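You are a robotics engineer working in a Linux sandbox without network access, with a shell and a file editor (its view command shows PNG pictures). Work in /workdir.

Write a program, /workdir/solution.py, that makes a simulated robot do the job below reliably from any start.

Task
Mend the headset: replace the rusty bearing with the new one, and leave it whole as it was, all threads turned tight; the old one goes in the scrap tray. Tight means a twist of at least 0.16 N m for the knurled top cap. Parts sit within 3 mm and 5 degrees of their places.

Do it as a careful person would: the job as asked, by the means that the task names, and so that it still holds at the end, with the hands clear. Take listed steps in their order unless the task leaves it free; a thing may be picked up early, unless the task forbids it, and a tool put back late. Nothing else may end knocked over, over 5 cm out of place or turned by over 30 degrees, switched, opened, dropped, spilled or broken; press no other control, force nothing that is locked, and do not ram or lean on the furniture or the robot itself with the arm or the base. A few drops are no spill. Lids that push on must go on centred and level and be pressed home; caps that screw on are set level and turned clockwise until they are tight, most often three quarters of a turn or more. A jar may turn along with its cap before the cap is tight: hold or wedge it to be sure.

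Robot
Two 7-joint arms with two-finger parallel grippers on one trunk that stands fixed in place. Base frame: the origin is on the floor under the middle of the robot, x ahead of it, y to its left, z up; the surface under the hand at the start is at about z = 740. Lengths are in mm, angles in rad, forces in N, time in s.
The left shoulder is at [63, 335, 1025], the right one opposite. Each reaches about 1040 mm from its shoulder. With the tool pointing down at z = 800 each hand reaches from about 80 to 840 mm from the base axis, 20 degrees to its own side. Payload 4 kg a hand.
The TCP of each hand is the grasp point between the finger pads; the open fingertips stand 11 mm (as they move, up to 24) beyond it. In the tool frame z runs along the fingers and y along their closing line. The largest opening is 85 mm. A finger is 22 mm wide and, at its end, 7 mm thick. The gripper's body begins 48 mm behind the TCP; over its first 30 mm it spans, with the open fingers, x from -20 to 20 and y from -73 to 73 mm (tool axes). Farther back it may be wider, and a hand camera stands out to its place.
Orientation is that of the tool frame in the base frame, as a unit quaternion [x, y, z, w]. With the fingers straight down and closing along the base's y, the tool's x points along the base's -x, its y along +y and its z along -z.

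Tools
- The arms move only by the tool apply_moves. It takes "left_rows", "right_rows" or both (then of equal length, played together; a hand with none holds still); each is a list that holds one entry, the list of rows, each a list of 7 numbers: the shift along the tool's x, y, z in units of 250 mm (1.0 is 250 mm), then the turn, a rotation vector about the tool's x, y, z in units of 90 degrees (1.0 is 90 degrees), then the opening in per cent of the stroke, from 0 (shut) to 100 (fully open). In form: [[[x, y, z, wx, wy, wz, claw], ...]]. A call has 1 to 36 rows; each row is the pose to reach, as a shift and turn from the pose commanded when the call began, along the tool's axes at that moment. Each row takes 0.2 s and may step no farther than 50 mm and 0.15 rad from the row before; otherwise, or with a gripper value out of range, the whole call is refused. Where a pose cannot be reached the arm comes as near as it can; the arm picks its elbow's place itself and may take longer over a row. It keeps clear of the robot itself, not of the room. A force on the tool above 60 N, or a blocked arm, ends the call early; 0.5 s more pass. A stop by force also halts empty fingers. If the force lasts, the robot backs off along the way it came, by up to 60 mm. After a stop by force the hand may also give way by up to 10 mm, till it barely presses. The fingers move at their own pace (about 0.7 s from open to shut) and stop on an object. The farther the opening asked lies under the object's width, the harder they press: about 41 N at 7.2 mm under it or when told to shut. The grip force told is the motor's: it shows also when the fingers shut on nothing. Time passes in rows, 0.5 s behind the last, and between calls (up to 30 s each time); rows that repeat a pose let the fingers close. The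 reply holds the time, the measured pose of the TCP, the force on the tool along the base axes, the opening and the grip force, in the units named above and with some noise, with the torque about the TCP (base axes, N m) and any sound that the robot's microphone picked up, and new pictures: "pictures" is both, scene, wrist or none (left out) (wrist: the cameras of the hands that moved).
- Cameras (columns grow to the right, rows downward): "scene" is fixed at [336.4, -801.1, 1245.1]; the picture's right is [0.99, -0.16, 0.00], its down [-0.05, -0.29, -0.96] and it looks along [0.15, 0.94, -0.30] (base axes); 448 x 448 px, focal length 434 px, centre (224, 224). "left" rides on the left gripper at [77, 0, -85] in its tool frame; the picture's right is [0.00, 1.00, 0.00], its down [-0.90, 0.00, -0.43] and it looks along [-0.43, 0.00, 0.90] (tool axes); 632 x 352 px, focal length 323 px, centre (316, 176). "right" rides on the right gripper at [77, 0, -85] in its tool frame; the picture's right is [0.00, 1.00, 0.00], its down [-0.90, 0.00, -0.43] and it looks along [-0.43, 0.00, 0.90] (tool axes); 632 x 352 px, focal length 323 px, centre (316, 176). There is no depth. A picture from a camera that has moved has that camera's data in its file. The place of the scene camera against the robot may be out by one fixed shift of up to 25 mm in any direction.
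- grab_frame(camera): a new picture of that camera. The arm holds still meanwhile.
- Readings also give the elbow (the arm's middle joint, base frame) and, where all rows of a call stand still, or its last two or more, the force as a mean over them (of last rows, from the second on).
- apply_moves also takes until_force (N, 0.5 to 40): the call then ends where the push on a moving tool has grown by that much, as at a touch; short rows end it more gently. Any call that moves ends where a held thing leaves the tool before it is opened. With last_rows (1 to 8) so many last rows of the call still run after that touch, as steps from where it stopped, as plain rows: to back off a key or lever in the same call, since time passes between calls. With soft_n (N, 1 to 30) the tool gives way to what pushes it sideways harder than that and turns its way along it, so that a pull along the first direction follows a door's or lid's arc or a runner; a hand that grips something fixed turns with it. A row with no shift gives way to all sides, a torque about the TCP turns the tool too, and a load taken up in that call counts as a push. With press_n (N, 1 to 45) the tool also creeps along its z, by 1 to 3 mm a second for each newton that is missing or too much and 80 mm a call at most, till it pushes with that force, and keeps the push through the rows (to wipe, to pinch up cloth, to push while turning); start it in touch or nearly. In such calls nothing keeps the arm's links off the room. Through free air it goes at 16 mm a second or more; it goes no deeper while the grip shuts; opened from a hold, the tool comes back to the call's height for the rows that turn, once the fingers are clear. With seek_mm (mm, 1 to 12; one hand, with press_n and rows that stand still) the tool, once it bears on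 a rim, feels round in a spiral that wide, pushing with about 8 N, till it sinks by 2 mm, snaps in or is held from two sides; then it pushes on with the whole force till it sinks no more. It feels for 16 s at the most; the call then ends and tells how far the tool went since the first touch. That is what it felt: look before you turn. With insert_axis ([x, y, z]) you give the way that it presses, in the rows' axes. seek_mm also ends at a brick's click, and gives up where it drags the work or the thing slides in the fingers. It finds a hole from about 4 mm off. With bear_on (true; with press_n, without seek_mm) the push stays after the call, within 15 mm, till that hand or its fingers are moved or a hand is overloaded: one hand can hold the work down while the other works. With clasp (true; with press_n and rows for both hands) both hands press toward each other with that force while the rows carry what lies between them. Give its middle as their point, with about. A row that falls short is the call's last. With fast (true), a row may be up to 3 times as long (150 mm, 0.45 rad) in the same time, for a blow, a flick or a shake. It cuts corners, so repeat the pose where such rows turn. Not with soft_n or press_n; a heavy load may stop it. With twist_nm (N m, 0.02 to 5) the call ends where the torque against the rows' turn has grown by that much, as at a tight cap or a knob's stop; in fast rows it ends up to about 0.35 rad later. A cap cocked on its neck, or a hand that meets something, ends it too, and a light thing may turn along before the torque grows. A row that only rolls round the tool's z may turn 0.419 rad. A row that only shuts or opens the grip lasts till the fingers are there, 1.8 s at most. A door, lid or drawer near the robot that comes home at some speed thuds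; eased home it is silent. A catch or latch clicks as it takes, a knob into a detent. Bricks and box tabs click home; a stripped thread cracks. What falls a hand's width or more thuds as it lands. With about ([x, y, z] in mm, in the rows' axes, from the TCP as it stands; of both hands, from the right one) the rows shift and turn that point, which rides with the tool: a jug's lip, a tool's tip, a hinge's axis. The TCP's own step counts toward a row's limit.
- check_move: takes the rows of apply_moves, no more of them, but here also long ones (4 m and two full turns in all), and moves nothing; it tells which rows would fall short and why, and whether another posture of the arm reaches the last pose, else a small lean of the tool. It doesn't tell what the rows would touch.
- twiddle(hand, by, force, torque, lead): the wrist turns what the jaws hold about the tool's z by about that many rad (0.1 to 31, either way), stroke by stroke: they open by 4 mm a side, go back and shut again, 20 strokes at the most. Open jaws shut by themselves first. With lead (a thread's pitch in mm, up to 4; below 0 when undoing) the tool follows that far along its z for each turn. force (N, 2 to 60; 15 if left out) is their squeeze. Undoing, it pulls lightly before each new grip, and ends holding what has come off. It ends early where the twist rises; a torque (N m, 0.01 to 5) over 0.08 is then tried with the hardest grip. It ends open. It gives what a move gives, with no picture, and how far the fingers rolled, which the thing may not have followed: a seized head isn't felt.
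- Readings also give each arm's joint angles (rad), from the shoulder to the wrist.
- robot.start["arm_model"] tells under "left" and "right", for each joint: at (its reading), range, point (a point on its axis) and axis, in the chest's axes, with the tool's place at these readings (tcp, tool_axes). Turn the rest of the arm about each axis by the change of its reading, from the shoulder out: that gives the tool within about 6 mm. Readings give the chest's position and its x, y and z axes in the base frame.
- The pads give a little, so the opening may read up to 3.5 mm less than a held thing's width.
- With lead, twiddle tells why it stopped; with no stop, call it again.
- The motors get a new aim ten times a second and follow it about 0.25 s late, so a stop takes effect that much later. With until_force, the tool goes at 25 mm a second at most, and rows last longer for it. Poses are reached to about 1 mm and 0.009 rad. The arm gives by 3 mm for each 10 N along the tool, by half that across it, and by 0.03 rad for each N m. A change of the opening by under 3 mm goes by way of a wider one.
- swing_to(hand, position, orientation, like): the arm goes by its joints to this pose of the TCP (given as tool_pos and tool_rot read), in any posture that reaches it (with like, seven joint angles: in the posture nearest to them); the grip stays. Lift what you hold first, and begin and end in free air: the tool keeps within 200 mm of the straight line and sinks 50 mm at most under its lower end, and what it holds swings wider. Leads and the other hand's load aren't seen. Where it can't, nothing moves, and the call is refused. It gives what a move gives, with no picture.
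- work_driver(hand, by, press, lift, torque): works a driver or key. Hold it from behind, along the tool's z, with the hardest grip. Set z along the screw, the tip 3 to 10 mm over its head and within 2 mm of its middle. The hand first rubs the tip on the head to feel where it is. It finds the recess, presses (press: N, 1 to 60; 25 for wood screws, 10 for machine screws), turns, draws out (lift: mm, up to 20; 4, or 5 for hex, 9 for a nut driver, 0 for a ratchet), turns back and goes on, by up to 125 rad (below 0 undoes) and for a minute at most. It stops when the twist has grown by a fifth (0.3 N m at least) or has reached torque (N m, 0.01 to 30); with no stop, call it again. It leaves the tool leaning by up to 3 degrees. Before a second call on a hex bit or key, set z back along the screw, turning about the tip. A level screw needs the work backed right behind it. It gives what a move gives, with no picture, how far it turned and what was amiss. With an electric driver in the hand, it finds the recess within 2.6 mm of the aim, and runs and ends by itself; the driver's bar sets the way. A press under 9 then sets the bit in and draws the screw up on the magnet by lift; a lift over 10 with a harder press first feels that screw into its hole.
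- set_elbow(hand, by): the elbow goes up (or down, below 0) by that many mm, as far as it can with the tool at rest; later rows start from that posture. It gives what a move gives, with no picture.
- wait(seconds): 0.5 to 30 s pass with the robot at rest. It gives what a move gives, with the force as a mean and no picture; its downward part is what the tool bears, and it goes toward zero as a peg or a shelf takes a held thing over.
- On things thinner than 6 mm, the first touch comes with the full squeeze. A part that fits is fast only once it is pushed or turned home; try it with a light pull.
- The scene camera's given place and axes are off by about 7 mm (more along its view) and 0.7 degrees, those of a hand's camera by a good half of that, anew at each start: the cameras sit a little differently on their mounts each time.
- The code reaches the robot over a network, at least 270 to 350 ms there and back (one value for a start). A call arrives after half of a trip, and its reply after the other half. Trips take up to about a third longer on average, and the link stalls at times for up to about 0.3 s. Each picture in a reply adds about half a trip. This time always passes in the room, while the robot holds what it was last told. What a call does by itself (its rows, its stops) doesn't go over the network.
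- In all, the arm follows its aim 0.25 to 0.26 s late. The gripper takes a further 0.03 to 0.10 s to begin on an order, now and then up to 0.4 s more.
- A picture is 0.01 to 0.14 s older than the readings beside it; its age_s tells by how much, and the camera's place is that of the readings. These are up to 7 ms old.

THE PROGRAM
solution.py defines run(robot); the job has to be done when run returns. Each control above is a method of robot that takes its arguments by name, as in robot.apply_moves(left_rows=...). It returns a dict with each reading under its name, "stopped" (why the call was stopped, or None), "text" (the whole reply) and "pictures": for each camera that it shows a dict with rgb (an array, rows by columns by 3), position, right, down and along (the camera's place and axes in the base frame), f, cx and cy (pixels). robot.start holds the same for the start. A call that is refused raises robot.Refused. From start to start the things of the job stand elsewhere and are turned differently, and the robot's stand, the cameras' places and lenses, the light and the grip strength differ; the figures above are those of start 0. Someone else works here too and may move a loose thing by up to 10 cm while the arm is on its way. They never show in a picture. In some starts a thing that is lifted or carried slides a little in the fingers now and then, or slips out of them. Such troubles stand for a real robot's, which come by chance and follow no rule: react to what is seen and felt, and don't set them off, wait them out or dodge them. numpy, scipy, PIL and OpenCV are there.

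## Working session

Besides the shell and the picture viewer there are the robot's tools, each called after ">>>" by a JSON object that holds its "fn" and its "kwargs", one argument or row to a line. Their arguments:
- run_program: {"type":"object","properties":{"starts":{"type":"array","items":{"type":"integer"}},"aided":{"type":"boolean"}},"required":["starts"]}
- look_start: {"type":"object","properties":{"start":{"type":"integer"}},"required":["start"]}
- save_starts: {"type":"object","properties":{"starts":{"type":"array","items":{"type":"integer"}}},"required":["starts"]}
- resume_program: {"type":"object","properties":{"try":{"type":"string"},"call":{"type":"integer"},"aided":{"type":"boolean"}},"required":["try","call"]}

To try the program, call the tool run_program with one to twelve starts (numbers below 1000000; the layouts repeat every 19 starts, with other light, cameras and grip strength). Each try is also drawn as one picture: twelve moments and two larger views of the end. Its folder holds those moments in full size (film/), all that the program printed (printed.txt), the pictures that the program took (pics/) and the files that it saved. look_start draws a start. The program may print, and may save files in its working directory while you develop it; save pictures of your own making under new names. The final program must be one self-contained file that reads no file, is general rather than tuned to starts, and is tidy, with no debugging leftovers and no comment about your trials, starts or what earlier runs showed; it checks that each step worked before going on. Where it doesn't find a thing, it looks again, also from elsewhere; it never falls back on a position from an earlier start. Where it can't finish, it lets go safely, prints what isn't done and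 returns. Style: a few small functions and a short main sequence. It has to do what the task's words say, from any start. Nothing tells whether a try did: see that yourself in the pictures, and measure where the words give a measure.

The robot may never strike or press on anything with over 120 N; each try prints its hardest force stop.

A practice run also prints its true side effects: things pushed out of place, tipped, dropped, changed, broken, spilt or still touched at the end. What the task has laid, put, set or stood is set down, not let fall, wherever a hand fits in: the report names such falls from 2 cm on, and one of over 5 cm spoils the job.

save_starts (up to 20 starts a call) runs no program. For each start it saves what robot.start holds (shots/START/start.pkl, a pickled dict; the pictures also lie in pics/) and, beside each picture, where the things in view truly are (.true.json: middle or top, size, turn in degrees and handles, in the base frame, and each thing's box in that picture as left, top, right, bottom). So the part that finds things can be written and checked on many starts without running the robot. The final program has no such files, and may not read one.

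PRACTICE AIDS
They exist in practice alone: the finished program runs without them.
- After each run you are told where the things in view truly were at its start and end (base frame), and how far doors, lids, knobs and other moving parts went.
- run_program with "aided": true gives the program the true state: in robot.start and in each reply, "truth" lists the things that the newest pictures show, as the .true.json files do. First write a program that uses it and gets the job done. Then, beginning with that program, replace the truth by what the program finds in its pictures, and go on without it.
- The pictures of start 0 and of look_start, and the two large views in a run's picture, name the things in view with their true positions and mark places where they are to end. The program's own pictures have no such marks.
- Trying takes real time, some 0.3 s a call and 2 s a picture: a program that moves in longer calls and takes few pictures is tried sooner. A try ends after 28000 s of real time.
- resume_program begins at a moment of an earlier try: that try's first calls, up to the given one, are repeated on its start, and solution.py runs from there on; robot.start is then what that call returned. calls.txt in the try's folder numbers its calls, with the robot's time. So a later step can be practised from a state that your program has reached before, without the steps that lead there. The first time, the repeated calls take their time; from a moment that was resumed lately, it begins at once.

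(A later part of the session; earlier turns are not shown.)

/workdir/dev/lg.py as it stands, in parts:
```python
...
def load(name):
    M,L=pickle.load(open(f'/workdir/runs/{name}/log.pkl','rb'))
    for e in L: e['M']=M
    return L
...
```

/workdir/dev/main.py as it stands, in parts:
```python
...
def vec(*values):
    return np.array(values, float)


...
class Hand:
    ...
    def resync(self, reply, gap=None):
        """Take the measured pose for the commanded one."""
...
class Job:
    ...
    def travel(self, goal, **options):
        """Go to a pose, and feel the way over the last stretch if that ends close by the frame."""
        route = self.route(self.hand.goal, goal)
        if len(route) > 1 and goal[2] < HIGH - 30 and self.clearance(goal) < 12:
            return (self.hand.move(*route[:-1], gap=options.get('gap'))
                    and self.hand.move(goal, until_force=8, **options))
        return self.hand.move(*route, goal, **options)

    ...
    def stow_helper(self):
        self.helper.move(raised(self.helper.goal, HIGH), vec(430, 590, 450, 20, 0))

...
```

```bash
cd /workdir && sed -n 420,1000p dev/main.py
```

```text
        self.parts = [self.rusty, self.new, *self.stack, self.cap]
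        self.axis = self.holder = self.tray = None
        self.yaw = 0.0                 # of the kit
        self.lugs = self.lugs_home = 90.0  # where the clamp's lugs point, and where they did at first
        self.lugs_held = 180.0         # the same against the hand's yaw
        self.middle = 0.0              # of the fingers, along the tool's y
        self.held = np.zeros(3)        # underside of the held part, in the tool's frame
        self.held_tilt = 0.0           # about the closing line

    # ---- getting about

    def in_kit(self, x, y):
        return self.axis + x * towards(self.yaw) + y * towards(self.yaw + 90)

    def kit_xy(self, points):
        return (points[..., :2] - self.axis) @ np.array([towards(self.yaw), towards(self.yaw + 90)]).T

    def over(self, xy, z, yaw=YAW):
        """The hand's pose that has the middle of its fingers over a point."""
        return vec(*(xy[:2] - self.middle * towards(yaw + 90)), z, yaw, 0)

    def clearance(self, pose, obstacles=OBSTACLES):
        """Room between obstacles and the hand at a pose."""
        balls = attitude(*pose[3:]).apply(HAND[:, :3]) + pose[:3]
        (x, y), z = self.kit_xy(balls).T, balls[:, 2]
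        return min((np.hypot(np.maximum(np.hypot(x - x0, y - np.clip(y, y0, y1)) - radius, 0), z - np.clip(z, bottom, top))
                    - HAND[:, 3]).min() for x0, y0, y1, radius, bottom, top in obstacles)

    def awkwardness(self, pose):
        """How unfit a pose is: near the frame, out of reach, leaning, or turned far."""
        wrist = backed(pose, WRIST)[:3] + (0, 0, self.hand.floor)
        return (3 * max(15 - self.clearance(pose), 0) + 3 * max(np.linalg.norm(wrist - SHOULDER) - ARM, 0)
                + abs(pose[4]) / 3 + abs(pose[3] - YAW) / 100 + 30 * (abs(pose[3] + 160) > 155))

    def detour(self, start, goal):
        """The plainest way round the frame that has room."""
        def way(*vias):
            poses = [vec(*self.in_kit(*via), max(start[2], goal[2]), goal[3], 0) for via in vias]
            return [start, *(np.r_[pose[:3], start[3], 0] for pose in poses[:1]), *poses, goal]

        def room(poses):
            return min(20, *(self.clearance(p) for a, b in zip(poses, poses[1:]) for p in np.linspace(a, b, 15)))
        return max((way(), way(LANE), way(FRONT), way(LANE, FRONT), way(FRONT, LANE)), key=room)

    def route(self, start, goal):
        """The way between two poses: over the frame when high, round it when low, and up or down in the lane."""
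        def overhead(pose):
            return pose[2] > HIGH - 30 or apart(pose, self.axis) < 15
        if apart(start, goal) < 8 and np.abs(start - goal)[3:].max() < 5:
            return []
        if overhead(goal):
            return [raised(start, HIGH), raised(goal, HIGH)] if overhead(start) else self.route(goal, start)[::-1]
        if not overhead(start):
            return self.detour(raised(start, LOW), raised(goal, LOW))
        lane = vec(*self.in_kit(*LANE), max(goal[2], LOW), goal[3], 0)
        return [raised(start, HIGH), raised(lane, HIGH), *self.detour(lane, raised(goal, LOW))]

    def travel(self, goal, **options):
        """Go to a pose, and feel the way over the last stretch if that ends close by the frame."""
        route = self.route(self.hand.goal, goal)
        if len(route) > 1 and goal[2] < HIGH - 30 and self.clearance(goal) < 12:
            return (self.hand.move(*route[:-1], gap=options.get('gap'))
                    and self.hand.move(goal, until_force=8, **options))
        return self.hand.move(*route, goal, **options)

    def look_from(self, pose, gap=None):
        self.travel(pose, gap=gap, hold=1, pictures='wrist')
        return self.hand.view()

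    # ---- finding the kit

    def survey(self):
        self.stow_helper()
        self.holder = self.look_for('holder', self.spot_holder)
        self.set_axis(self.look_for('top cap', self.spot_cap))
        self.tray = self.look_for('scrap tray', spot_tray)
        self.calibrate()
        self.locate(self.new)
        self.sight_cap()

    def stow_helper(self):
        self.helper.move(raised(self.helper.goal, HIGH), vec(430, 590, 450, 20, 0))

    def look_for(self, name, finder):
        """Look from where the hand is, and then from high over the bench, till the finder gives something."""
        found = finder(self.hand.view())
        for x, y in itertools.product((450, 330), (-60, -240, 140)):
            if found is None:
                self.hand.move(raised(self.hand.goal, HIGH), vec(x, y, 430, 0, 0), hold=1, pictures='wrist')
                found = finder(self.hand.view())
        if found is None:
            raise Stuck(f'the {name} is not to be seen')
        return found

    def spot_holder(self, view):
        pose, score = detect(view, HOLDER, (0, 0, 0), near(view.origin, 700))
        return pose if score > 0.45 else None

    def spot_cap(self, view):
        teal = view.blob('teal', self.clamp.top - 8)
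        if len(teal) < 60 or abs(apart(teal.mean(0), self.holder) - 167) > 50:
            return None
        pose, score = detect(view, CAP, (self.cap.seat, 0, 0), near(teal.mean(0), 35))
        return pose if score > 0.35 else None

    def set_axis(self, pose):
        self.axis = pose[:2]
        self.yaw = wrap(heading(self.holder[:2] - self.axis) - HOLDER_BEARING)

    def calibrate(self):
        """Find the camera's true mount from views of the holder, and the mat's height by touching that."""
        hand, views = self.hand, []
        self.travel(self.over(self.holder, 110))
        for x, y, z, yaw in [(0, 0, 110, 0), (45, -15, 165, 0), (-60, -35, 125, 0), (20, 30, 85, 0), (0, 0, 65, 0),
                             (0, 0, 65, -90), (-45, -15, 145, -90), (-40, -30, 145, -180), (0, 0, 65, -180)]:
            hand.move(self.over(self.holder[:2] + self.in_kit(x, y) - self.axis, z, YAW + yaw), hold=2, pictures='wrist')
            view = hand.view()
            pose, score = detect(view, HOLDER, (0, 0, 0), near(self.holder, 30))
            if score > 0.45:
                views.append((view, view.project(pose[:3] + (0, 0, HOLDER_TOP))))
        if len(views) < 6:
            raise Stuck('the camera could not be calibrated')
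        self.solve_mount(views)
        hand.move(self.over(self.holder, 65), gap=14)
        if hand.move(self.over(self.holder, 46), self.over(self.holder, 22), step=(5, 1.5), until_force=3):
            raise Stuck('the holder was not felt')
        hand.floor = self.helper.floor = hand.floor + hand.pos[2] - reach(14) - HOLDER_TOP
        hand.resync(hand.reply)
        self.helper.resync(hand.reply)
        self.solve_mount(views)

    def solve_mount(self, views):
        def errors(x):
            for view, _ in views:
                view.floor = self.hand.floor
                view.remount(x[:6])
            seen = [view.project(vec(*x[6:], HOLDER_TOP)) - pixel for view, pixel in views]
            return np.r_[np.ravel(seen) / 0.3, x[:3] / 8, x[3:6] / 0.6]
        best = least_squares(errors, np.r_[self.hand.mount, self.holder[:2]], loss='soft_l1').x
        self.hand.mount, self.holder = best[:6], best[6:]

    def sight_cap(self):
        """Measure the steerer's axis on the cap, from two sides, and how the clamp is turned."""
        for _ in range(3):
            views = [self.look_from(self.over(self.axis, HIGH, yaw), gap=60) for yaw in (YAW, -90)]
            seen = [detect(view, CAP, (self.cap.seat, 0, 0), near(self.axis, 25)) for view in views]
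            if min(score for _, score in seen) > 0.35 and apart(seen[0][0], seen[1][0]) < 1.5:
                self.set_axis((seen[0][0] + seen[1][0]) / 2)
                self.lugs = self.lugs_home = lug_heading(views[1], vec(*self.axis, self.clamp.seat, 0, 0))
                return
            self.set_axis(self.look_for('top cap', self.spot_cap))
        raise Stuck('the top cap could not be measured')

    def follow_kit(self, view):
        """See that the steerer stands where it did, and go by its new place if not. Tells whether it has moved."""
        tops = [(STEERER, STEERER_TOP), (CAP, self.cap.seat), (CAP, self.cap.seat + THREAD)]
        for radius in (2, 110):
            pose, score = max((detect(view, shape, (z, 0, 0), near(self.axis, radius)) for shape, z in tops),
                              key=score_of)
            if score > (0.3 if radius == 2 else 0.55):
                way = pose[:2] - self.axis
                if np.linalg.norm(way) < 3:
                    return False
                self.axis, self.holder = self.axis + way, self.holder + way
                return True
        return False

    # ---- finding a loose part

    def neighbours(self, part):
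        """Places of the other things that are known to lie about."""
        return [p.pose[:2] for p in self.parts if p.pose is not None and p is not part]

    def note_pose(self, part, view, pose):
        part.pose = pose
        if part is self.clamp:
            self.lugs = lug_heading(view, pose)

    def confirm(self, part, view):
        """Tells whether the part lies as it is thought to, and corrects its place."""
        pose, score = detect(view, part.shape, part.pose[2:], near(part.pose, 6))
        if score > part.shape.least:
            self.note_pose(part, view, pose)
        return score > part.shape.least

    def locate(self, part):
        """Bring the hand before a loose part and see how it lies, looking round for it if need be."""
        if part.pose is not None:
            if not part.missed and self.confirm(part, self.look_from(self.approach(part), gap=part.width + 14)):
                return
            if self.examine(part, part.pose):
                return
        for x, y, *pose in LOOKOUTS:
            view, wrong = self.look_from(vec(*self.in_kit(x, y), *pose), gap=85), []
            for _ in range(2):
                guess = self.guess(part, view, wrong)
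                if guess is None:
                    break
                if self.examine(part, guess):
                    return
                wrong.append(guess)
        raise Stuck(f'the {part.name} is not to be seen')

    def guess(self, part, view, wrong):
        """The likeliest place of a part in a picture taken from afar."""
        def where(poses):
            inside = np.all((self.kit_xy(poses) > GROUND[0]) & (self.kit_xy(poses) < GROUND[1]), 1)
            free = [apart(poses, place) > 18 for place in self.neighbours(part) + wrong + [self.axis]]
            return np.all(free + [inside, apart(poses, view.origin) < 400], 0)
        shape = part.fallen or part.shape
        pose, score = detect(view, shape, (0, 0, 0), where)
        if score < shape.least:
            tilted = best_fit([view], shape, leaning(view, shape, [33], where))
            pose, score = tilted if tilted[1] > shape.least else (pose, score)
        return pose if score > 0.7 * shape.least else None

    def vantage(self, part, place):
        """Two poses side by side from which the camera has a free view of a place, from a new side if it can."""
        def pair(yaw, back):
            return [self.over(place[:2] - back * towards(yaw) + side * towards(yaw + 90), 100, yaw) for side in (-50, 50)]

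        def cost(poses):
            below_camera = [np.r_[pose[:2] - 50 * towards(pose[3]), 60, pose[3:]] for pose in poses]
            stale = sum(apart(place, old) < 30 and abs(wrap(poses[0][3] - old[2])) < 70 for old in part.sought)
            return sum(map(self.awkwardness, poses + below_camera)) + apart(poses[0], place) / 100 + 15 * stale
        return min((pair(yaw, back) for yaw in YAW - 45 * np.arange(7) for back in (0, 45, 80)), key=cost)

    def examine(self, part, guess):
        """Look closely at a place, from two sides. Tells whether the part is there, and notes how it lies."""
        vantage = self.vantage(part, guess)
        if min(map(self.clearance, vantage)) < -5:
            return False
        views = [self.look_from(pose, gap=85) for pose in vantage]

        def where(poses):
            return np.all([apart(poses, guess) < 25] + [apart(poses, place) > 8 for place in self.neighbours(part)], 0)
        shape = part.fallen or part.shape
        pose, score = triangulate(views, shape, where)
        if score < shape.least:
            part.pose = None
            part.sought.append(np.r_[guess[:2], vantage[0][3]])
            return False
        part.flipped = part is self.cap and pose[2] < STEM - 3 and not pose[3:].any()
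        self.note_pose(part, views[-1], pose)
        return True

    # ---- in the hand

    def note_hold(self, part, pose):
        """Note how a part that has just been gripped at a pose sits in the fingers."""
        hand = self.hand
        self.held = hand.rot.inv().apply(pose[:3] - hand.pos)
        self.held[1], self.held_tilt = self.middle, pose[3:] @ towards(hand.goal[3] + 90) - hand.goal[4]
        if part is self.clamp:
            self.lugs_held = self.lugs - hand.goal[3]
        part.pose, part.missed, part.sought = None, [], []

    def close_on(self, part, pose):
        self.hand.grip(part.width - 10)
        if self.hand.holds(part):
            self.note_hold(part, pose)
        return self.hand.holds(part)

    def held_at(self):
        return self.hand.pos + self.hand.rot.apply(self.held)

    def holds_above(self, part, z):
        return self.hand.holds(part) and self.held_at()[2] > z

    def check_hold(self, part):
        """See where the part sits in the fingers: at the noted depth and tilt, unless it has plainly slid."""
        hand, shape = self.hand, part.shape
        view, (x, y, z) = hand.view(), np.c_[hand.rot.as_matrix().T, np.zeros((3, 2))]
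        noted = np.r_[self.held_at(), (hand.goal[4] + self.held_tilt) * y[:2]]
        sight, pivot = np.r_[noted[:3] - view.origin, 0, 0] / 70, np.r_[-x[:3] * part.height / 28, 2 * y[:2]]
        grid = noted + np.mgrid[-6:6:0.8, -0.8:0.9:0.8, -14:6:1.0].reshape(3, -1).T @ np.array([x, y, z])
        pose, score = best_fit([view], shape, grid, [x, y, sight])
        tilted = max((best_fit([view], shape, grid + k * pivot, [x, y, sight, pivot]) for k in (-7, -2.5, 2.5, 7)),
                     key=score_of)
        if tilted[1] > max(score + 0.055, 0.45):
            pose = tilted[0]
            self.held_tilt = pose[3:] @ y[:2] - hand.goal[4]
        elif score < 0.3:
            return
        elif abs((pose - noted) @ z) < 1.7:
            pose, _ = refine([view], shape, pose + (pose - noted) @ z * (0.7 * x - z), [x, y])
        self.held = hand.rot.inv().apply(pose[:3] - hand.pos)
        if part is self.clamp:
            self.lugs_held = lug_heading(view, pose) - hand.goal[3]

    def carrying(self, part, xy, z):
        """The hand's pose that has the held part as upright as it can, with its underside at a point."""
        yaw = wrap(self.lugs_home - self.lugs_held, -155) if part is self.clamp else YAW
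        turn = (yaw, np.clip(-self.held_tilt, *(-28, 36) if part is self.cap else (-20, 20)))
        return vec(*(vec(*xy[:2], z) - attitude(*turn).apply(self.held)), *turn)

    def turn_over(self, part):
        """Pass an upside-down part to the left hand, face to face, which sets it down right way up."""
        hand, helper, rest = self.hand, self.helper, self.free_spot(part, (-170, 45))
        self.travel(vec(self.axis[0] - 160, -20, 210, -90, 0))
        if hand.move(vec(*hand.goal[:4], 90), hold=1, pictures='wrist') and hand.holds(part):
            self.check_hold(part)
            taking = vec(*self.held_at() + (0, reach(part.width) - part.height - 1, 0), 90, 90)
            helper.move(taking + (0, 110, 150, 0, -60), taking + (0, 40, 0, 0, 0), gap=part.width + 18)
            helper.move(taking, step=5, until_force=6)
            helper.grip(part.width - 10)
            (hand if helper.holds(part) else helper).grip(part.width + 18)
            hand.shift((0, -60, 0), step=15)
        hand.move(self.over(self.in_kit(-150, -200), 220))
        hand.resync(self.robot.set_elbow(hand='right', by=300), hand.gap)
        if helper.holds(part):
            helper.move(vec(*rest, 200, 90, 0), vec(*rest, 55))
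            helper.move(vec(*rest, 15), step=2.5, until_force=3)
            if helper.holds(part):
                part.pose = vec(*rest, STEM * (part is self.cap), 0, 0)
            helper.grip(part.width + 14)
            part.flipped = False
        self.stow_helper()

    # ---- on the bench

    def grasp_for(self, part):
        """The hand's pose to grip a loose part in: clear of all else, and as upright as may be."""
        across = heading(part.pose[3:]) + vec(-90, 90) if part.pose[3:].any() else []
        yaws = self.lugs + vec(180, 0) if part is self.clamp else np.r_[across, YAW - 45 * np.arange(7)]
        things = [SHOE] + [(x, y, y, 21, 0, 20) for x, y in self.kit_xy(np.array(self.neighbours(part) + [self.holder]))
                           if apart(vec(x, y), self.kit_xy(part.pose)) > 15]

        def pose_at(yaw, lean):
            middle = part.pose[:3] + tilt_of(part.pose).apply((0, 0, part.height / 2))
            z = min(part.pose[2], middle[2] - 3)
            slant = np.sin(np.radians(lean))
            tips = vec(*middle[:2] - 13 * slant * towards(yaw), z + 0.1 + 11 * abs(slant))
            tips[2] -= 0 if z < 5 else 3 if part is self.cap else 5
            return np.r_[tips - attitude(yaw, lean).apply((0, self.middle, reach(part.width))), yaw, lean]

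        def cost(pose):
            missed = sum(np.abs(pose - other)[3:].max() < 10 for other in part.missed)
            crowded = max(4 - self.clearance(pose, things), 0) + max(15 - self.clearance(backed(pose, 50)), 0)
            askew = abs(part.pose[3:] @ towards(pose[3]))
            return self.awkwardness(pose) + crowded + 12 * missed + 1.5 * askew
        poses = [pose_at(yaw, lean) for yaw in wrap(yaws, -160) for lean in (0, 15, -15, 28, -28, 40)]
        poses = [pose for pose in poses if self.clearance(pose) > -10]
        if not poses:
            raise Stuck(f'the hand has no room to pick up the {part.name}')
        return min(poses, key=cost)

    def approach(self, part):
        return backed(self.grasp_for(part), 50)

    def pick_up(self, part):
        """Grip a part that lies loose. Tells whether it is held."""
        hand = self.hand
        self.locate(part)
        grasp = self.grasp_for(part)
        self.travel(backed(grasp, 50), gap=part.width + 14)
        if hand.move(grasp, step=5, until_force=8):
            hand.settle(grasp)
        if not (np.linalg.norm(hand.pos - grasp[:3]) < 7 and self.close_on(part, part.pose)):
            part.missed.append(grasp)
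            hand.grip(part.width + 14)
        hand.move(backed(hand.goal, 50), step=20)
        return hand.holds(part)

    def set_down(self, part, xy, z, aimed=False):
        """Lower the held part till it rests at about height z, and let go. Tells whether it lies there."""
        hand = self.hand
        hover = z + 15 + STEM * (part is self.cap) + abs(self.held_tilt) / 4
        self.travel(self.carrying(part, xy, hover), hold=1, pictures='wrist' if aimed else 'none')
        if aimed and hand.holds(part):
            self.check_hold(part)
        if hand.holds(part):
            hand.move(self.carrying(part, xy, hover - 4), self.carrying(part, xy, z - 14), step=(5, 3), until_force=3)
        if self.holds_above(part, z + 11 + abs(self.held_tilt) / 6):
            part.balks += 1
            self.check_hold(part)
            return False
        if not hand.holds(part):
            return False
        part.pose = vec(*self.held_at()[:2], z, 0, 0)
        hand.grip(part.width + 12)
        hand.shift((0, 0, 50), hold=1, pictures='wrist')
        return self.confirm(part, hand.view())

    def free_spot(self, part, *wishes):
        spots = [spot for spot in (self.in_kit(*s) for s in [*wishes, *SPOTS])
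                 if all(apart(spot, place) > 55 for place in self.neighbours(part)) and apart(spot, self.tray) > 110]
        if not spots:
            raise Stuck(f'there is no room for the {part.name}')
        return spots[part.balks // 2 % len(spots)]

    def park(self, part):
        """Put the held part by: the cap in its holder, the cover on a spacer, where its rim can be gripped deep."""
        if part is self.cap:
            done = self.set_down(part, self.holder, HOLDER_TOP, aimed=True)
            self.middle = self.held[1] if done and not self.held_tilt else self.middle
            return done
        if part is self.cover and abs(self.held_tilt) < 20 and not np.any(self.gold.pose[2:]):
            return self.set_down(part, self.gold.pose, 6, aimed=True)
        return self.set_down(part, self.free_spot(part), 0)

    def find_tray(self):
        self.look_from(self.over(self.tray - 45 * towards(self.yaw) - 105 * towards(self.yaw + 90), 170))
        self.tray = self.look_for('scrap tray', spot_tray)

    def scrap(self, part):
        """Lay the held part in the near half of the tray. Tells whether it is seen to lie there."""
        place = self.tray + 20 * towards(heading(SHOULDER[:2] - self.tray))
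        laid = self.set_down(part, place, TRAY_FLOOR)
        self.find_tray()
        return laid and apart(part.pose, self.tray) < 30

    # ---- at the steerer

    def feel_top(self, part):
        """Press on whatever is uppermost round the steerer, and give its height."""
        hand, yaw = self.hand, -90 if part is self.clamp else YAW
        view = self.look_from(self.over(self.axis, HIGH + 2, yaw), gap=FEELER)
        if self.follow_kit(view):
            view = self.look_from(self.over(self.axis, HIGH + 2, yaw))
        opening = hand.opening
        hand.move(self.over(self.axis, 210 + reach(FEELER), yaw), step=4, until_force=5)
        wedged = hand.opening > opening + 0.8
        top = hand.pos[2] - reach(FEELER) + 2.3 * wedged
        if part is self.clamp and top > part.top - 2.5:
            self.lugs = lug_heading(view, vec(*self.axis, top - part.height, 0, 0))
        return top

    def straddle(self, part, tips):
        """Open the fingers, which rest on the part, and lower them round it till their tips are at a height."""
        hand = self.hand
        yaw = wrap(self.lugs + 180, -160) if part is self.clamp else YAW
        pose = self.over(self.axis, tips + reach(part.width), wrap(yaw + 180, -160) if abs(yaw + 160) > 150 else yaw)
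        hand.shift((0, 0, 2), gap=part.width + 14, hold=2)
        hand.move(raised(pose, hand.goal[2]))
        if hand.move(pose, step=5, until_force=8):
            hand.settle(pose)

    def clear_steerer(self, part):
        self.hand.grip(part.width + 14)
        self.hand.move(raised(self.hand.goal, HIGH), step=20)

    def lift_off(self, part):
        return self.hand.move(raised(self.hand.goal, HIGH), step=5, until_force=20) and self.hand.holds(part)

    def take_off(self, part, top):
        """Lift a part, whose top has been felt at a height, off the steerer. Tells whether it is held."""
        top = part.top if top < part.top + 2.5 else top
        self.straddle(part, top - part.bite)
        part.flipped = False
        gripped = self.unscrew() if part is self.cap else self.close_on(part, vec(*self.axis, top - part.height, 0, 0))
        if gripped and self.lift_off(part):
            return True
        self.clear_steerer(part)
        return False

    def unscrew(self):
        """Undo the cap by a turn and a half at a time. Tells whether it has come off and is held."""
        hand, cap = self.hand, self.cap
        for turns in range(5):
            reply = self.robot.twiddle(hand='right', by=-9.4, lead=-1.0, force=30)
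            hand.resync(reply, gap=cap.width - 10)
            if hand.holds(cap):
                self.note_hold(cap, vec(*self.axis, hand.pos[2] - reach(cap.width) + 2, 0, 0))
                return True
            hand.move(self.over(self.axis, cap.top - cap.bite + reach(cap.width)), gap=cap.width + 14)
            hand.settle(hand.goal)
        return False

    def enter(self, part, rim):
        """Ease the held part past the top of the steerer, feeling for the way in if it bears on that."""
        hand = self.hand
        inside = rim - (THREAD / 2 + 0.3 if part is self.cap else 5)
        hand.move(self.carrying(part, self.axis, rim + 3), self.carrying(part, self.axis, inside - 4),
                  step=(5, 1.5), until_force=4)
        if self.holds_above(part, inside):
            hand.shift((0, 0, -8), step=1.5, until_force=4)
        if self.holds_above(part, inside):
            hand.stay(press_n=8, seek_mm=4, insert_axis=hand.rot.inv().apply((0, 0, -1)).tolist())
        return hand.holds(part) and self.held_at()[2] < inside

    def put_on(self, part):
        """Thread the held part over the steerer, down to its seat. Tells whether it sits there."""
        hand, is_cap = self.hand, part is self.cap
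        rim, seat = STEERER_TOP + STEM * is_cap, part.seat + THREAD * is_cap
        self.look_from(raised(self.carrying(part, self.axis, rim + 15), HIGH))
        if not hand.holds(part):
            return False
        self.check_hold(part)
        if not self.enter(part, rim):
            if hand.holds(part) and self.lift_off(part):
                self.park(part)
            return False
        for slack in (1, 10, 10):
            if self.holds_above(part, seat + slack):
                hand.move(self.carrying(part, self.held_at(), seat - 3), step=4, until_force=4 if is_cap else 9)
        set_down = hand.holds(part)
        self.clear_steerer(part)
        seated = abs(self.feel_top(part) - seat - part.height) < 2
        return set_down and seated and (part is not self.clamp or abs(wrap(self.lugs - self.lugs_home)) < 2.5)

    def take(self, part):
        """Get hold of a part: where it is known to lie, or on the steerer, or wherever it has fallen."""
        if part.pose is None:
            top = self.feel_top(part)
            if top > part.top - 2.5:
                return self.take_off(part, top)
            self.clear_steerer(part)
        return self.pick_up(part)

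    def bring(self, part, place):
        """Take a part from wherever it is and place it, starting over when it is lost or doesn't go."""
        for _ in range(16):
            if not (self.hand.holds(part) or self.take(part)):
                continue
            if abs(self.held_tilt) > 5 and (part.flipped or place != self.park):
                self.park(part)
            elif part.flipped:
                self.turn_over(part)
            elif place(part):
                return
        raise Stuck(f'the {part.name} could not be put in its place')

    def is_tight(self):
        """Twist the cap, which is between the fingers, and tell whether it stands the twist asked for."""
        hand = self.hand
        hand.grip(0)
        yaw = hand.goal[3]
        hand.move(hand.goal + (0, 0, 0, -30, 0), twist_nm=TIGHT * 1.25)
        return bool(hand.stopped) and hand.holds(self.cap) and yaw - hand.goal[3] < 20

    def tighten(self):
        """Screw the cap down till it is home and tight; one that has jammed on the way is put on anew."""
        hand, cap, stopped = self.hand, self.cap, False
        for _ in range(12):
            top = self.feel_top(cap)
            home = abs(top - cap.top) < 1.3
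            if top < cap.top - 2.5 or (stopped and not home):
                self.bring(cap, self.put_on)
                stopped = False
                continue
            self.straddle(cap, cap.seat + 2 if stopped else max(top - 11, cap.seat + 3))
            tight = stopped and self.is_tight()
            if not stopped:
                hand.resync(self.robot.twiddle(hand='right', by=9.4, lead=1.0, force=20, torque=TIGHT * 1.55))
            stopped = not stopped and bool(hand.stopped)
            self.clear_steerer(cap)
            if tight:
                return
        raise Stuck('the top cap could not be tightened')

    def withdraw(self):
        """Set down whatever is still held, and take the hand clear of the work."""
        for part in self.parts:
            if part.pose is None and self.hand.holds(part) and self.clearance(self.hand.goal) > 0:
                self.set_down(part, self.free_spot(part), 0)
        self.hand.grip(max(self.hand.gap, 60))
        if self.axis is not None:
            self.travel(self.over(self.in_kit(*LANE), HIGH + 80))


def run(robot):
    job = Job(robot)
    steps = [('find the kit', job.survey, ())]
    steps += [(f'take off the {part.name}', job.bring, (part, job.park)) for part in [job.cap] + job.stack[::-1]]
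    steps += [('find the scrap tray', job.find_tray, ()), ('scrap the rusty bearing', job.bring, (job.rusty, job.scrap))]
    steps += [(f'put on the {part.name}', job.bring, (part, job.put_on)) for part in [job.new] + job.stack + [job.cap]]
    steps += [('tighten the top cap', job.tighten, ())]
    for done, (_, step, arguments) in enumerate(steps):
        try:
            step(*arguments)
        except (Stuck, robot.Refused) as trouble:
            print(f'Stopped, as {trouble}. Not done:', ', '.join(name for name, *_ in steps[done:]))
            break
    job.withdraw()
```

```bash
cd /workdir && cat dev/wrap.py dev/build.sh dev/lg.py dev/st.py; ls runs | tail -20
```

```text
# ================= practice logging =================
import pickle as _pk, traceback as _tb
_LOG = []
_F = open('trace.txt', 'w')
_DEPTH = [0]
def _fmt(v):
    if isinstance(v, Part): return v.name
    if isinstance(v, np.ndarray): return str(np.round(v, 1).tolist())
    if isinstance(v, (float, np.floating)): return f'{v:.2f}'
    if isinstance(v, (list, tuple)): return '(' + ','.join(_fmt(x) for x in v[:6]) + ')'
    if isinstance(v, (View, Shape)) or callable(v): return getattr(v, '__name__', getattr(v, 'colour', 'view'))
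    return str(v)
def _say(*a):
    print(' ' * _DEPTH[0] + ' '.join(str(x) for x in a), file=_F, flush=True)
class _Spy:
    def __init__(s, robot): s._r = robot; s.start = robot.start; s.Refused = robot.Refused; s.t = 0; s.n = 0
    def __getattr__(s, name):
        f = getattr(s._r, name)
        def call(**k):
            r = f(**k); s.n += 1
            s.t = r.get('t', s.t); s.last = r
            if 'right_tool_pos' in r:
                ex = [l for l in r['text'].split('\n') if l and not l.startswith(('left', 'chest', 'right', 't:', 'stopped', 'stops so', 'picture', 'truth'))]
                opts = {a: b for a, b in k.items() if not a.endswith('rows') and a not in ('pictures', 'insert_axis')}
                sd = 'left' if 'left_rows' in k else 'right'
                _, ac, al = Rot.from_quat(r[sd + '_tool_rot']).as_matrix().T; yw = heading(ac) - 90
                rv = vec(wrap(yw, -160), heading((-al[2], -al[:2] @ towards(yw))))
                _say(f"#{s.n} t{s.t}", 'L' if sd == 'left' else '', name[:5] if name != 'apply_moves' else '', ' '.join(f'{a[:7]}={b}' for a, b in opts.items()), _fmt(np.array(r[sd + '_tool_pos']) - (0, 0, 752)), _fmt(rv), 'F', round(float(np.linalg.norm(r[sd + '_ft_force'])), 1), ('Tz %s' % r[sd + '_ft_torque'][2]) if abs(r[sd + '_ft_torque'][2]) > .08 else '', 'op', r[sd + '_opening'], (r['stopped'] or '').replace('the force on the tool changed by as much as was asked', 'TOUCH').split('; the commanded')[0].replace('stopped in ', '').replace('(right hand)', '')[:90], str(ex)[:200] if ex else '', f'PIC{len(_LOG)}' if r.get('pictures') else '')
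            for cam, p in (r.get('pictures') or {}).items():
                _LOG.append(dict(n=s.n, t=s.t, pic=p, pos=r.get('right_tool_pos'), rot=r.get('right_tool_rot'), opening=r.get('right_opening'), truth=r.get('truth'), ctx=list(_CTX)))
            return r
        return call
_CTX = []
_KEY = {'top cap': 'top cap', 'clamp': 'clamp', 'orange spacer': 'orange', 'gold spacer': 'gold', 'dust cover': 'dust', 'compression ring': 'compression', 'rusty bearing': 'rusty', 'new bearing': 'new bearing'}
def _true(r, part):
    for t in r.get('truth') or []:
        if _KEY[part.name] in t['name'] and 'centre' in t: return f"{t['centre'][:2]} z{t['foot_top_z'][0] - 752:.0f}..{t['foot_top_z'][1] - 752:.0f} yaw {t['yaw']} tilt {t['tilt']}"
def _trace(owner, name):
    f = getattr(owner, name) if owner else globals()[name]
    def g(*a, **k):
        args = a[1:] if owner else a
        label = name + '(' + ','.join(_fmt(x) for x in args)[:90] + ')'
        if owner:
            _CTX.append(label)
            if name not in ('follow_kit', 'confirm', 'check_hold', 'guess'): _say('>', label)
        _DEPTH[0] += 1
        try: r = f(*a, **k)
        finally:
            _DEPTH[0] -= 1
            if owner: _CTX.pop()
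        if r is not None and not (name == 'follow_kit' and not r) and not (name == 'detect' and _CTX and _CTX[-1].startswith(('examine', 'follow'))): _say('<', name if owner else label, '=', _fmt(r))
        if name in ('examine', 'confirm'): _say('  pose', _fmt(a[1].pose), 'flipped', a[1].flipped, 'TRUE', _true(a[0].robot.last, a[1]))
        if name == 'check_hold': _say('  held', _fmt(a[0].held), 'tilt', _fmt(a[0].held_tilt))
        if name in ('turn_over', 'examine'): _BRIEF.append(f'{name}({a[1].name})={r}')
        if owner and name in ('take_off', 'pick_up', 'park', 'scrap', 'put_on', 'enter') and not r: _BRIEF.append(f'{name}({a[1].name})@{a[0].robot.t:.0f}')
        if owner and name in ('calibrate', 'sight_cap'): _say('mount', _fmt(a[0].hand.mount), 'floor', a[0].hand.floor, 'axis', _fmt(a[0].axis), 'yaw', _fmt(a[0].yaw), 'lugs', _fmt(getattr(a[0], 'lugs', None))); _META.update(mount=a[0].hand.mount, floor=a[0].hand.floor, axis=a[0].axis)
        return r
    g.__name__ = name
    setattr(owner, name, g) if owner else globals().__setitem__(name, g)
_BRIEF = []; _META = {}
for _n, _v in list(vars(Job).items()):
    if callable(_v) and _n not in ('__init__', 'in_kit', 'kit_xy', 'over', 'clearance', 'awkwardness', 'detour', 'route', 'approach', 'grasp_for', 'vantage', 'travel', 'look_from', 'carrying', 'solve_mount', 'note_hold', 'set_axis', 'neighbours', 'note_pose', 'rests', 'free_spot', 'clear_steerer', 'lift_off', 'close_on', 'held_at', 'holds_above', 'take', 'stow_helper', 'spot_holder', 'spot_cap'): _trace(Job, _n)
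for _n in ('triangulate',): _trace(None, _n)
_run = run
def run(robot):
    spy = _Spy(robot)
    try: _run(spy)
    except Exception: print(_tb.format_exc()[-900:])
    finally:
        print('t', spy.t, 'retries:', ' '.join(_BRIEF))
        _pk.dump((_META, _LOG), open('log.pkl', 'wb'))
cat /workdir/dev/main.py $1 /workdir/dev/wrap.py > /workdir/solution.py; python3 -m py_compile /workdir/solution.py
import sys,pickle,time; sys.path.insert(0,'/workdir/dev')
from main import *
def find(e,name):
    for t in (e['truth'] if isinstance(e,dict) else e) or []:
        if name in t['name'] and 'centre' in t: return t
import vis
np.set_printoptions(precision=1,suppress=True,linewidth=190)
def load(name):
    M,L=pickle.load(open(f'/workdir/runs/{name}/log.pkl','rb'))
    for e in L: e['M']=M
    return L
def vw(e): return View(e['pic'],e['M']['floor'],e['M']['mount'])
class R: start=pickle.load(open('/workdir/shots/0/start.pkl','rb'))
J=Job(R)
import re,glob,sys,collections
C=collections.Counter()
for f in sorted(sum((glob.glob(f'/workdir/runs/{p}*/trace.txt') for p in sys.argv[1:]),[])):
    T=open(f).read().split('\n')
    ax=[l for l in T if 'mount' in l and 'axis' in l]
    if not ax: continue
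    ax=re.search(r'axis (\[[^\]]*\])',ax[-1]).group(1)
    for i,l in enumerate(T):
        if '> enter(' in l:
            j=i+1
            while '< enter' not in T[j]: j+=1
            k=j+1
            while k<len(T) and '#' in T[k] and 'until_f' in T[k]: k+=1
            name=l.split('(')[1].split(',')[0]; C[name]+=1
            n=sum('TOUCH' in t for t in T[i+1:j]); m=sum('TOUCH' in t for t in T[j+1:k])
            if (n>0 and name!='top cap') or j-i>2 or m>1:
                print(f.split('/')[-2],name[:8],ax,T[i-1].strip()[5:],'|',' '.join(re.search(r'\[[^\]]*\]',t).group(0).replace(' ','')+('T' if 'TOUCH' in t else 'S' if 'seek' in t else '') for t in T[i+1:k] if '#' in t)[:150])
print(C)
028_start27
028_start35
028_start39
028_start43
028_start59
029_start35
030_start35
031_start8
032_start101
032_start102
032_start103
032_start104
032_start105
032_start106
032_start107
032_start108
032_start109
032_start110
032_start111
032_start112
```

```bash
cd /workdir && tail -n 75 runs/032_start110/trace.txt | cut -c1-200; ls runs/032_start110
```

```text
   #333 t841.3    [394.3, -44.1, 70.2] [-19.9, -0.1] F 0.8  op 40.5   
   #334 t842.6    [393.7, -44.2, 70.3] [-20.0, -0.1] F 0.3  op 40.5   
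   #335 t843.9    [393.5, -44.2, 69.3] [-20.4, -0.1] F 0.4  op 40.5   
   #336 t845.0   until_f=3 [394.3, -43.1, 69.0] [-20.5, -0.1] F 0.9  op 40.5   
   #337 t846.1   until_f=3 [395.2, -43.0, 70.2] [-20.4, -0.1] F 0.5  op 40.5   
   #338 t847.2   until_f=3 [395.3, -42.0, 70.0] [-21.0, -0.1] F 1.3  op 40.5   
    #339 t848.5    [395.2, -42.1, 69.8] [-20.9, -0.1] F 0.9  op 40.5   PIC147
     held [-0.7, 0.7, 25.0] tilt 0.00
  < set_down = False
  > find_tray()
   #340 t852.3    [395.1, -41.9, 71.0] [-20.9, 0.2] F 0.7  op 40.5   PIC148
   #341 t853.5    [395.8, -40.7, 71.8] [-20.9, 0.2] F 1.0  op 40.5   PIC149
   #342 t854.8    [396.0, -40.9, 72.9] [-21.5, 0.1] F 0.8  op 40.5   PIC150
   > look_for(scrap tray,spot_tray)
    #343 t858.4    [422.8, -53.8, 384.4] [-9.3, -0.4] F 0.3  op 40.5   PIC151
    #344 t859.8    [423.2, -51.7, 375.3] [-10.6, 0.2] F 0.8  op 40.5   PIC152
    #345 t861.2    [426.5, -52.4, 379.3] [-10.6, 0.2] F 1.1  op 40.5   PIC153
    #346 t863.5    [450.7, -240.8, 430.6] [0.3, -0.1] F 1.2  op 40.5   PIC154
   < look_for = [388.5, 154.4]
 < scrap = False
 > scrap(rusty bearing)
  > set_down(rusty bearing,[377.4, 137.8],4)
   #347 t868.5    [392.4, -42.4, 71.4] [-20.3, 0.3] F 0.6  op 40.5   
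   #348 t869.7    [393.6, -44.3, 70.6] [-20.3, -0.5] F 0.7  op 40.5   
   #349 t871.0    [394.8, -43.5, 68.9] [-20.3, -0.0] F 1.3  op 40.5   
   #350 t872.1   until_f=3 [395.5, -42.0, 69.0] [-20.3, 0.3] F 1.1  op 40.5   
   #351 t873.2   until_f=3 [397.0, -41.8, 68.9] [-20.7, 0.3] F 0.9  op 40.5   
   #352 t874.3   until_f=3 [397.7, -41.7, 68.7] [-20.7, -0.2] F 0.4  op 40.5   
    #353 t875.5    [397.8, -41.7, 68.8] [-20.7, -0.2] F 0.9  op 40.5   PIC155
     held [-0.7, 0.8, 25.0] tilt 0.00
  < set_down = False
  > find_tray()
   #354 t879.9    [399.1, -41.0, 71.0] [-21.3, -0.1] F 1.2  op 40.5   PIC156
   #355 t881.4    [400.5, -41.6, 71.9] [-21.7, -0.2] F 1.2  op 40.5   PIC157
   #356 t882.8    [399.5, -40.8, 73.1] [-21.7, -0.1] F 0.4  op 40.5   PIC158
   > look_for(scrap tray,spot_tray)
    #357 t886.1    [427.1, -53.2, 377.4] [-10.6, -0.2] F 1.5  op 40.5   PIC159
    #358 t887.7    [425.4, -52.6, 375.6] [-10.6, -0.2] F 1.2  op 40.5   PIC160
    #359 t889.1    [425.7, -51.6, 374.9] [-11.1, -0.2] F 0.7  op 40.5   PIC161
    #360 t891.5    [448.7, -241.9, 429.5] [-0.3, 0.5] F 1.3  op 40.5   PIC162
   < look_for = [387.9, 154.3]
 < scrap = False
 > scrap(rusty bearing)
  > set_down(rusty bearing,[376.9, 137.7],4)
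   #361 t896.6    [392.1, -43.8, 68.9] [-19.8, -0.2] F 0.4  op 40.5   
   #362 t897.9    [394.0, -43.7, 70.1] [-20.3, 0.2] F 0.3  op 40.5   
   #363 t899.2    [394.7, -44.2, 70.7] [-20.3, -0.2] F 1.1  op 40.5   
   #364 t900.3   until_f=3 [395.6, -44.1, 70.6] [-20.4, -0.2] F 0.4  op 40.5   
   #365 t901.4   until_f=3 [396.3, -43.0, 70.3] [-20.8, 0.1] F 0.9  op 40.5   
   #366 t902.5   until_f=3 [396.4, -42.9, 70.3] [-20.8, 0.1] F 1.0  op 40.5   
    #367 t903.8    [396.4, -42.9, 70.3] [-20.8, 0.1] F 0.5  op 40.5   PIC163
     held [-0.8, 0.7, 25.0] tilt 0.00
  < set_down = False
  > find_tray()
   #368 t907.5    [395.7, -41.9, 71.1] [-20.8, -0.5] F 0.6  op 40.5   PIC164
   #369 t908.7    [396.1, -42.1, 72.3] [-20.8, -0.5] F 0.4  op 40.5   PIC165
   #370 t910.0    [396.3, -40.9, 73.4] [-21.3, -0.5] F 0.7  op 40.5   PIC166
   > look_for(scrap tray,spot_tray)
    #371 t913.1    [420.3, -49.3, 371.0] [-12.1, -0.2] F 0.7  op 40.5   PIC167
    #372 t914.5    [426.2, -51.4, 375.4] [-11.0, -0.3] F 0.9  op 40.5   PIC168
    #373 t916.0    [424.6, -52.8, 379.3] [-10.0, -0.3] F 1.4  op 40.5   PIC169
    #374 t918.4    [449.4, -241.6, 428.1] [0.3, 0.0] F 0.9  op 40.5   PIC170
   < look_for = [387.8, 153.6]
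 < scrap = False
> withdraw()
 > set_down(rusty bearing,[436.3, -68.5],0)
  #375 t923.0    [436.5, -66.9, 41.6] [-20.0, 0.1] F 1.4  op 40.5   
  #376 t925.3   until_f=3 [435.3, -67.9, 25.1] [-20.0, 0.0] F 1.3  op 40.5 row 7 : TOUCH  
  #377 t926.8    [435.4, -67.6, 25.0] [-20.0, 0.2] F 1.0  op 52.2   
  #378 t928.2    [434.3, -69.4, 74.4] [-19.9, 0.0] F 1.4  op 52.2   PIC171
  < confirm = True
    pose [436.5, -67.2, 0.0, 0.0, 0.0] flipped False TRUE None
 < set_down = True
 #379 t930.0    [435.3, -68.2, 74.7] [-19.9, 0.0] F 0.6  op 60.3   
 #380 t933.6    [406.4, -188.4, 401.1] [-20.4, -0.1] F 0.9  op 60.3   
calls.txt
film
film.png
log.pkl
pics
printed.txt
solution.py
trace.txt
```

```bash
cd /workdir && python3 -c "
import pickle
s=pickle.load(open('shots/0/start.pkl','rb'))
print(s.keys())
import pprint; pprint.pprint(s['arm_model']['right'],width=200)
"; head -c 1500 runs/032_start110/calls.txt
```

```text
dict_keys(['stopped', 'text', 't', 'left_tool_pos', 'left_tool_rot', 'left_ft_force', 'left_ft_torque', 'left_opening', 'left_gripper_force', 'left_joint angles', 'left_elbow', 'right_tool_pos', 'right_tool_rot', 'right_ft_force', 'right_ft_torque', 'right_opening', 'right_gripper_force', 'right_joint angles', 'right_elbow', 'chest position', 'chest axes', 'pictures', 'arm_model'])
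{'at': [0.31573, 0.03124, -0.22148, 1.40848, 0.00698, 1.70274, 2.60543],
 'axis': [[0.0, 0.0, 1.0], [-0.3105, 0.9506, 0.0], [-0.0296, -0.0097, -0.9995], [-0.5117, 0.8592, 0.0068], [-0.8522, -0.5065, -0.1315], [-0.5109, 0.8596, 0.0], [0.0001, 0.0, 1.0]],
 'point': [[60.0, -330.0, -128.4], [61.7, -335.1, 0.0], [69.9, -339.1, 210.3], [72.9, -331.6, 420.6], [247.2, -220.6, 448.1], [337.4, -166.8, 462.0], [337.3, -166.6, 294.5]],
 'range': [[-3.05433, 3.05433], [-2.19911, 2.19911], [-3.05433, 3.05433], [0.03491, 2.53073], [-3.05433, 3.05433], [-2.04204, 2.04204], [-3.05433, 3.05433]],
 'slides': [False, False, False, False, False, False, False],
 'tcp': [337.3, -166.6, 152.5],
 'tool_axes': [[-1.0, 0.0, 0.0001], [0.0, 1.0, 0.0], [-0.0001, 0.0, -1.0]]}
1 4.5 s apply_moves
2 9.2 s apply_moves
3 10.6 s apply_moves
4 12.6 s apply_moves
5 14.8 s apply_moves
6 17.1 s apply_moves
7 19.0 s apply_moves
8 23.1 s apply_moves
9 25.3 s apply_moves
10 29.3 s apply_moves
11 31.6 s apply_moves
12 36.5 s apply_moves
13 38.6 s apply_moves
14 41.5 s apply_moves
15 44.1 s apply_moves
16 48.3 s apply_moves
17 50.3 s apply_moves
18 61.9 s apply_moves
19 65.2 s apply_moves
20 68.6 s apply_moves
21 70.8 s apply_moves
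22 72.2 s apply_moves
23 73.2 s apply_moves
24 74.7 s apply_moves
25 76.0 s apply_moves
26 77.3 s apply_moves
27 139.6 s twiddle
28 141.2 s apply_moves
29 142.4 s apply_moves
30 143.7 s apply_moves
31 198.4 s twiddle
32 199.9 s apply_moves
33 201.2 s apply_moves
34 238.2 s twiddle
35 239.7 s apply_moves
36 244.7 s apply_moves
37 248.7 s apply_moves
38 250.3 s apply_moves
39 251.8 s apply_moves
40 257.4 s apply_moves
41 260.1 s apply_moves
42 261.6 s apply_moves
43 262.7 s apply_moves
44 264.7 s apply_moves
45 266.0 s apply_moves
46 267.5 s apply_moves
47 270.1 s apply_moves
48 274.9 s apply_moves
49 277.0 s apply_moves
50 278.6 s apply_moves
51 280.1 s apply_moves
52 286.2 s apply_moves
53 290.1 s apply_moves
54 291.6 s apply_moves
55 292.7 s apply_moves
56 294.2 s apply_moves
57 295.7 s apply_moves
58 298.7 s apply_moves
59 303.1 s apply_moves
60 305.2 s apply_moves
61 306.7 s apply_moves
62 308.2 s apply_moves
63 312.8 s apply_moves
64 316.3 s apply_moves
65 317.8 s apply_moves
66 318.9 s apply_moves
67 320.3 s apply_moves
68 321.8
```

```bash
cd /workdir && grep -n "#" runs/032_start110/trace.txt | awk 'NR>=125 && NR<=165' | cut -c1-130; grep -n "mount" runs/032_start110/trace.txt | cut -c1-200; cat dev/pf.py | head -40
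```

```text
234:   #125 t445.2    [384.3, -42.9, 70.2] [-20.7, 0.0] F 0.6  op 36.2   
235:   #126 t446.2    [384.4, -42.9, 70.3] [-20.7, 0.0] F 0.7  op 36.2   
236:   #127 t447.3   until_f=3 [384.3, -43.0, 70.2] [-21.2, 0.0] F 0.6  op 36.2   
237:   #128 t448.4   until_f=3 [385.4, -42.9, 70.3] [-21.2, 0.0] F 1.6  op 36.2   
238:   #129 t449.6   until_f=3 [385.9, -42.8, 69.8] [-21.2, 0.0] F 1.1  op 36.2   
239:    #130 t450.9    [385.9, -42.8, 69.9] [-21.2, 0.0] F 0.3  op 36.2   PIC31
245:   #131 t456.0    [350.2, -239.7, 37.1] [-20.2, -0.5] F 1.1  op 36.2   
246:   #132 t458.2   until_f=3 [349.4, -238.8, 23.2] [-20.2, 0.1] F 0.6  op 36.2 row 7 : TOUCH  
247:   #133 t459.7    [349.0, -238.8, 23.1] [-19.6, 0.1] F 1.4  op 47.4   
248:   #134 t461.2    [350.0, -240.9, 73.3] [-20.5, 0.0] F 0.6  op 47.4   PIC32
254: #135 t463.9    [338.9, -43.5, 141.7] [-20.5, -0.1] F 0.5  op 47.4   PIC33
255: #136 t465.1    [338.7, -42.8, 142.4] [-20.5, -0.1] F 1.2  op 47.4   PIC34
256: #137 t466.3    [340.1, -42.7, 142.5] [-20.5, -0.1] F 0.7  op 47.4   PIC35
261:  #138 t470.4    [550.3, -187.0, 322.4] [-19.9, 0.3] F 0.6  op 32.8   PIC36
262:  #139 t475.9   until_f=5 [552.5, -190.3, 247.2] [-20.0, -0.1] F 0.9  op 32.8 row 21 : TOUCH  
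266:   #140 t477.4    [553.3, -190.0, 249.0] [-20.0, -0.1] F 0.6  op 53.6   
267:   #141 t478.5    [551.2, -187.8, 248.5] [-20.0, -0.1] F 0.5  op 53.6   
268:   #142 t479.9   until_f=8 [551.3, -188.7, 241.6] [-20.0, -0.1] F 0.3  op 53.6   
269:  #143 t481.6    [551.2, -188.7, 241.9] [-20.0, -0.1] F 0.8  op 40.5   
270:  #144 t485.6   until_f=20 [551.1, -187.2, 320.3] [-19.9, -0.1] F 0.4  op 40.5   
274:   #145 t490.0    [389.2, -43.5, 69.6] [-20.1, 0.3] F 0.5  op 40.5   
275:   #146 t491.1    [389.1, -43.9, 69.7] [-20.0, 0.2] F 1.3  op 40.5   
276:   #147 t492.1    [390.2, -43.7, 71.1] [-20.0, 0.2] F 0.9  op 40.5   
277:   #148 t493.1   until_f=3 [390.9, -42.5, 70.8] [-20.5, 0.0] F 1.4  op 40.5   
278:   #149 t494.4   until_f=3 [390.7, -41.4, 70.5] [-20.5, 0.3] F 0.9  op 40.5   
279:   #150 t495.4   until_f=3 [390.4, -41.3, 70.2] [-20.5, 0.5] F 1.0  op 40.5   
280:    #151 t496.8    [390.5, -41.3, 70.3] [-20.5, 0.5] F 0.7  op 40.5   PIC37
284:   #152 t500.0    [390.8, -41.2, 71.0] [-20.5, 0.5] F 0.7  op 40.5   PIC38
285:   #153 t501.3    [390.5, -41.3, 72.1] [-20.5, 0.5] F 1.1  op 40.5   PIC39
286:   #154 t502.5    [390.3, -40.2, 72.9] [-20.5, 0.5] F 0.9  op 40.5   PIC40
288:    #155 t505.8    [420.6, -51.9, 375.6] [-10.6, 0.0] F 0.8  op 40.5   PIC41
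289:    #156 t507.2    [424.0, -52.3, 379.0] [-10.1, 0.1] F 0.3  op 40.5   PIC42
290:    #157 t508.6    [420.6, -50.5, 375.8] [-10.0, 0.1] F 1.1  op 40.5   PIC43
295:   #158 t513.6    [394.9, -42.2, 73.7] [-20.4, -0.2] F 1.2  op 40.5   
296:   #159 t514.9    [394.0, -43.4, 69.1] [-20.4, 0.2] F 0.7  op 40.5   
297:   #160 t516.1    [393.1, -44.1, 70.0] [-19.9, -0.4] F 0.7  op 40.5   
298:   #161 t517.2   until_f=3 [393.7, -43.2, 70.0] [-19.9, -0.1] F 0.4  op 40.5   
299:   #162 t518.3   until_f=3 [394.6, -43.3, 69.7] [-20.4, -0.1] F 0.6  op 40.5   
300:   #163 t519.4   until_f=3 [395.8, -43.2, 69.8] [-20.4, -0.1] F 0.4  op 40.5   
301:    #164 t520.7    [395.7, -43.2, 69.8] [-20.4, -0.1] F 1.0  op 40.5   PIC44
305:   #165 t524.0    [395.3, -42.3, 71.6] [-20.4, -0.0] F 0.9  op 40.5   PIC45
23: mount [-1.1, 1.8, 2.5, -0.1, 0.6, 0.3] floor 751.8850063468445 axis [547.7, -190.0] yaw 0.98 lugs 90.00
36: mount [-1.1, 1.8, 2.5, -0.1, 0.6, 0.3] floor 751.8850063468445 axis [551.4, -188.4] yaw 0.05 lugs 90.22


def run(robot):
    job = Job(robot); hand = job.hand
    job.survey()
    for part in [job.cap] + job.stack[::-1]: job.bring(part, job.park)
    job.find_tray()
    for _ in range(3):
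        if job.take(job.rusty): break
    job.travel(job.over(job.in_kit(-145, 20), 170)); hand.grip(60); hand.move(hold=5)
    job.bring(job.rusty, job.scrap)
    for part in [job.new] + job.stack + [job.cap]: job.bring(part, job.put_on)
    job.tighten()
    job.withdraw()
```

```bash
cd /workdir && python3 - <<'E'
import re
P=[]
for l in open('runs/032_start110/trace.txt'):
    m=re.match(r'\s*#(\d+) t[\d.]+ (L?).*?\[([^\]]*)\] \[([^\]]*)\]',l)
    if m and not m.group(2) and int(m.group(1))<=124:
        p=[float(x) for x in (m.group(3)+','+m.group(4)).split(',')]
        near=((p[0]-551)**2+(p[1]+188)**2)**.5<30
        p[2]=max(p[2],335 if near else 75)
        if not P or max(abs(a-b) for a,b in zip(p,P[-1]))>12: P.append([round(x) for x in p])
print(len(P))
open('dev/el.py','w').write(f'''
POSES={P}
def run(robot):
    job = Job(robot); hand = job.hand
    job.stow_helper()
    job.axis=vec(551,-188); job.holder=vec(446,-318)
    def tell(tag):
        r=hand.reply; print(tag, np.round(hand.goal).astype(int).tolist(), np.round(r['right_elbow']).astype(int).tolist(), np.round(r['right_joint angles'],2).tolist(), r['t'])
    for i,p in enumerate(POSES):
        ok=job.travel(vec(*p))
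        if i%3==0 or not ok: tell(f'{{i}} {{ok}}')
    ok=job.travel(vec(371,-3,75,-20,0)); tell(f'spot {{ok}}')
    ok=job.travel(vec(371,137,75,-20,0)); tell(f'tray {{ok}}')
    print(robot.check_move(right_rows=[[[0,0.2,0,0,0,0,50]]])['text'][:500])
    for by in (300,300):
        r=robot.set_elbow(hand='right',by=by); hand.resync(r,hand.gap); tell('elbow'); print(r['stopped'], [l for l in r['text'].split(chr(10)) if not l.startswith(('left','right','chest'))])
    ok=job.travel(vec(371,137,75,-20,0)); tell(f'tray {{ok}}')
    for p in [(551,-188,335,-20,0),(401,-398,75,-20,0),(446,-318,75,-20,0),(371,-3,75,-20,0)]:
        ok=job.travel(vec(*p)); tell(f'{{ok}}')
        r=robot.set_elbow(hand='right',by=300); hand.resync(r,hand.gap); tell('elbow')
''')
E
cat dev/main.py dev/el.py > solution.py
```

```text
30
```

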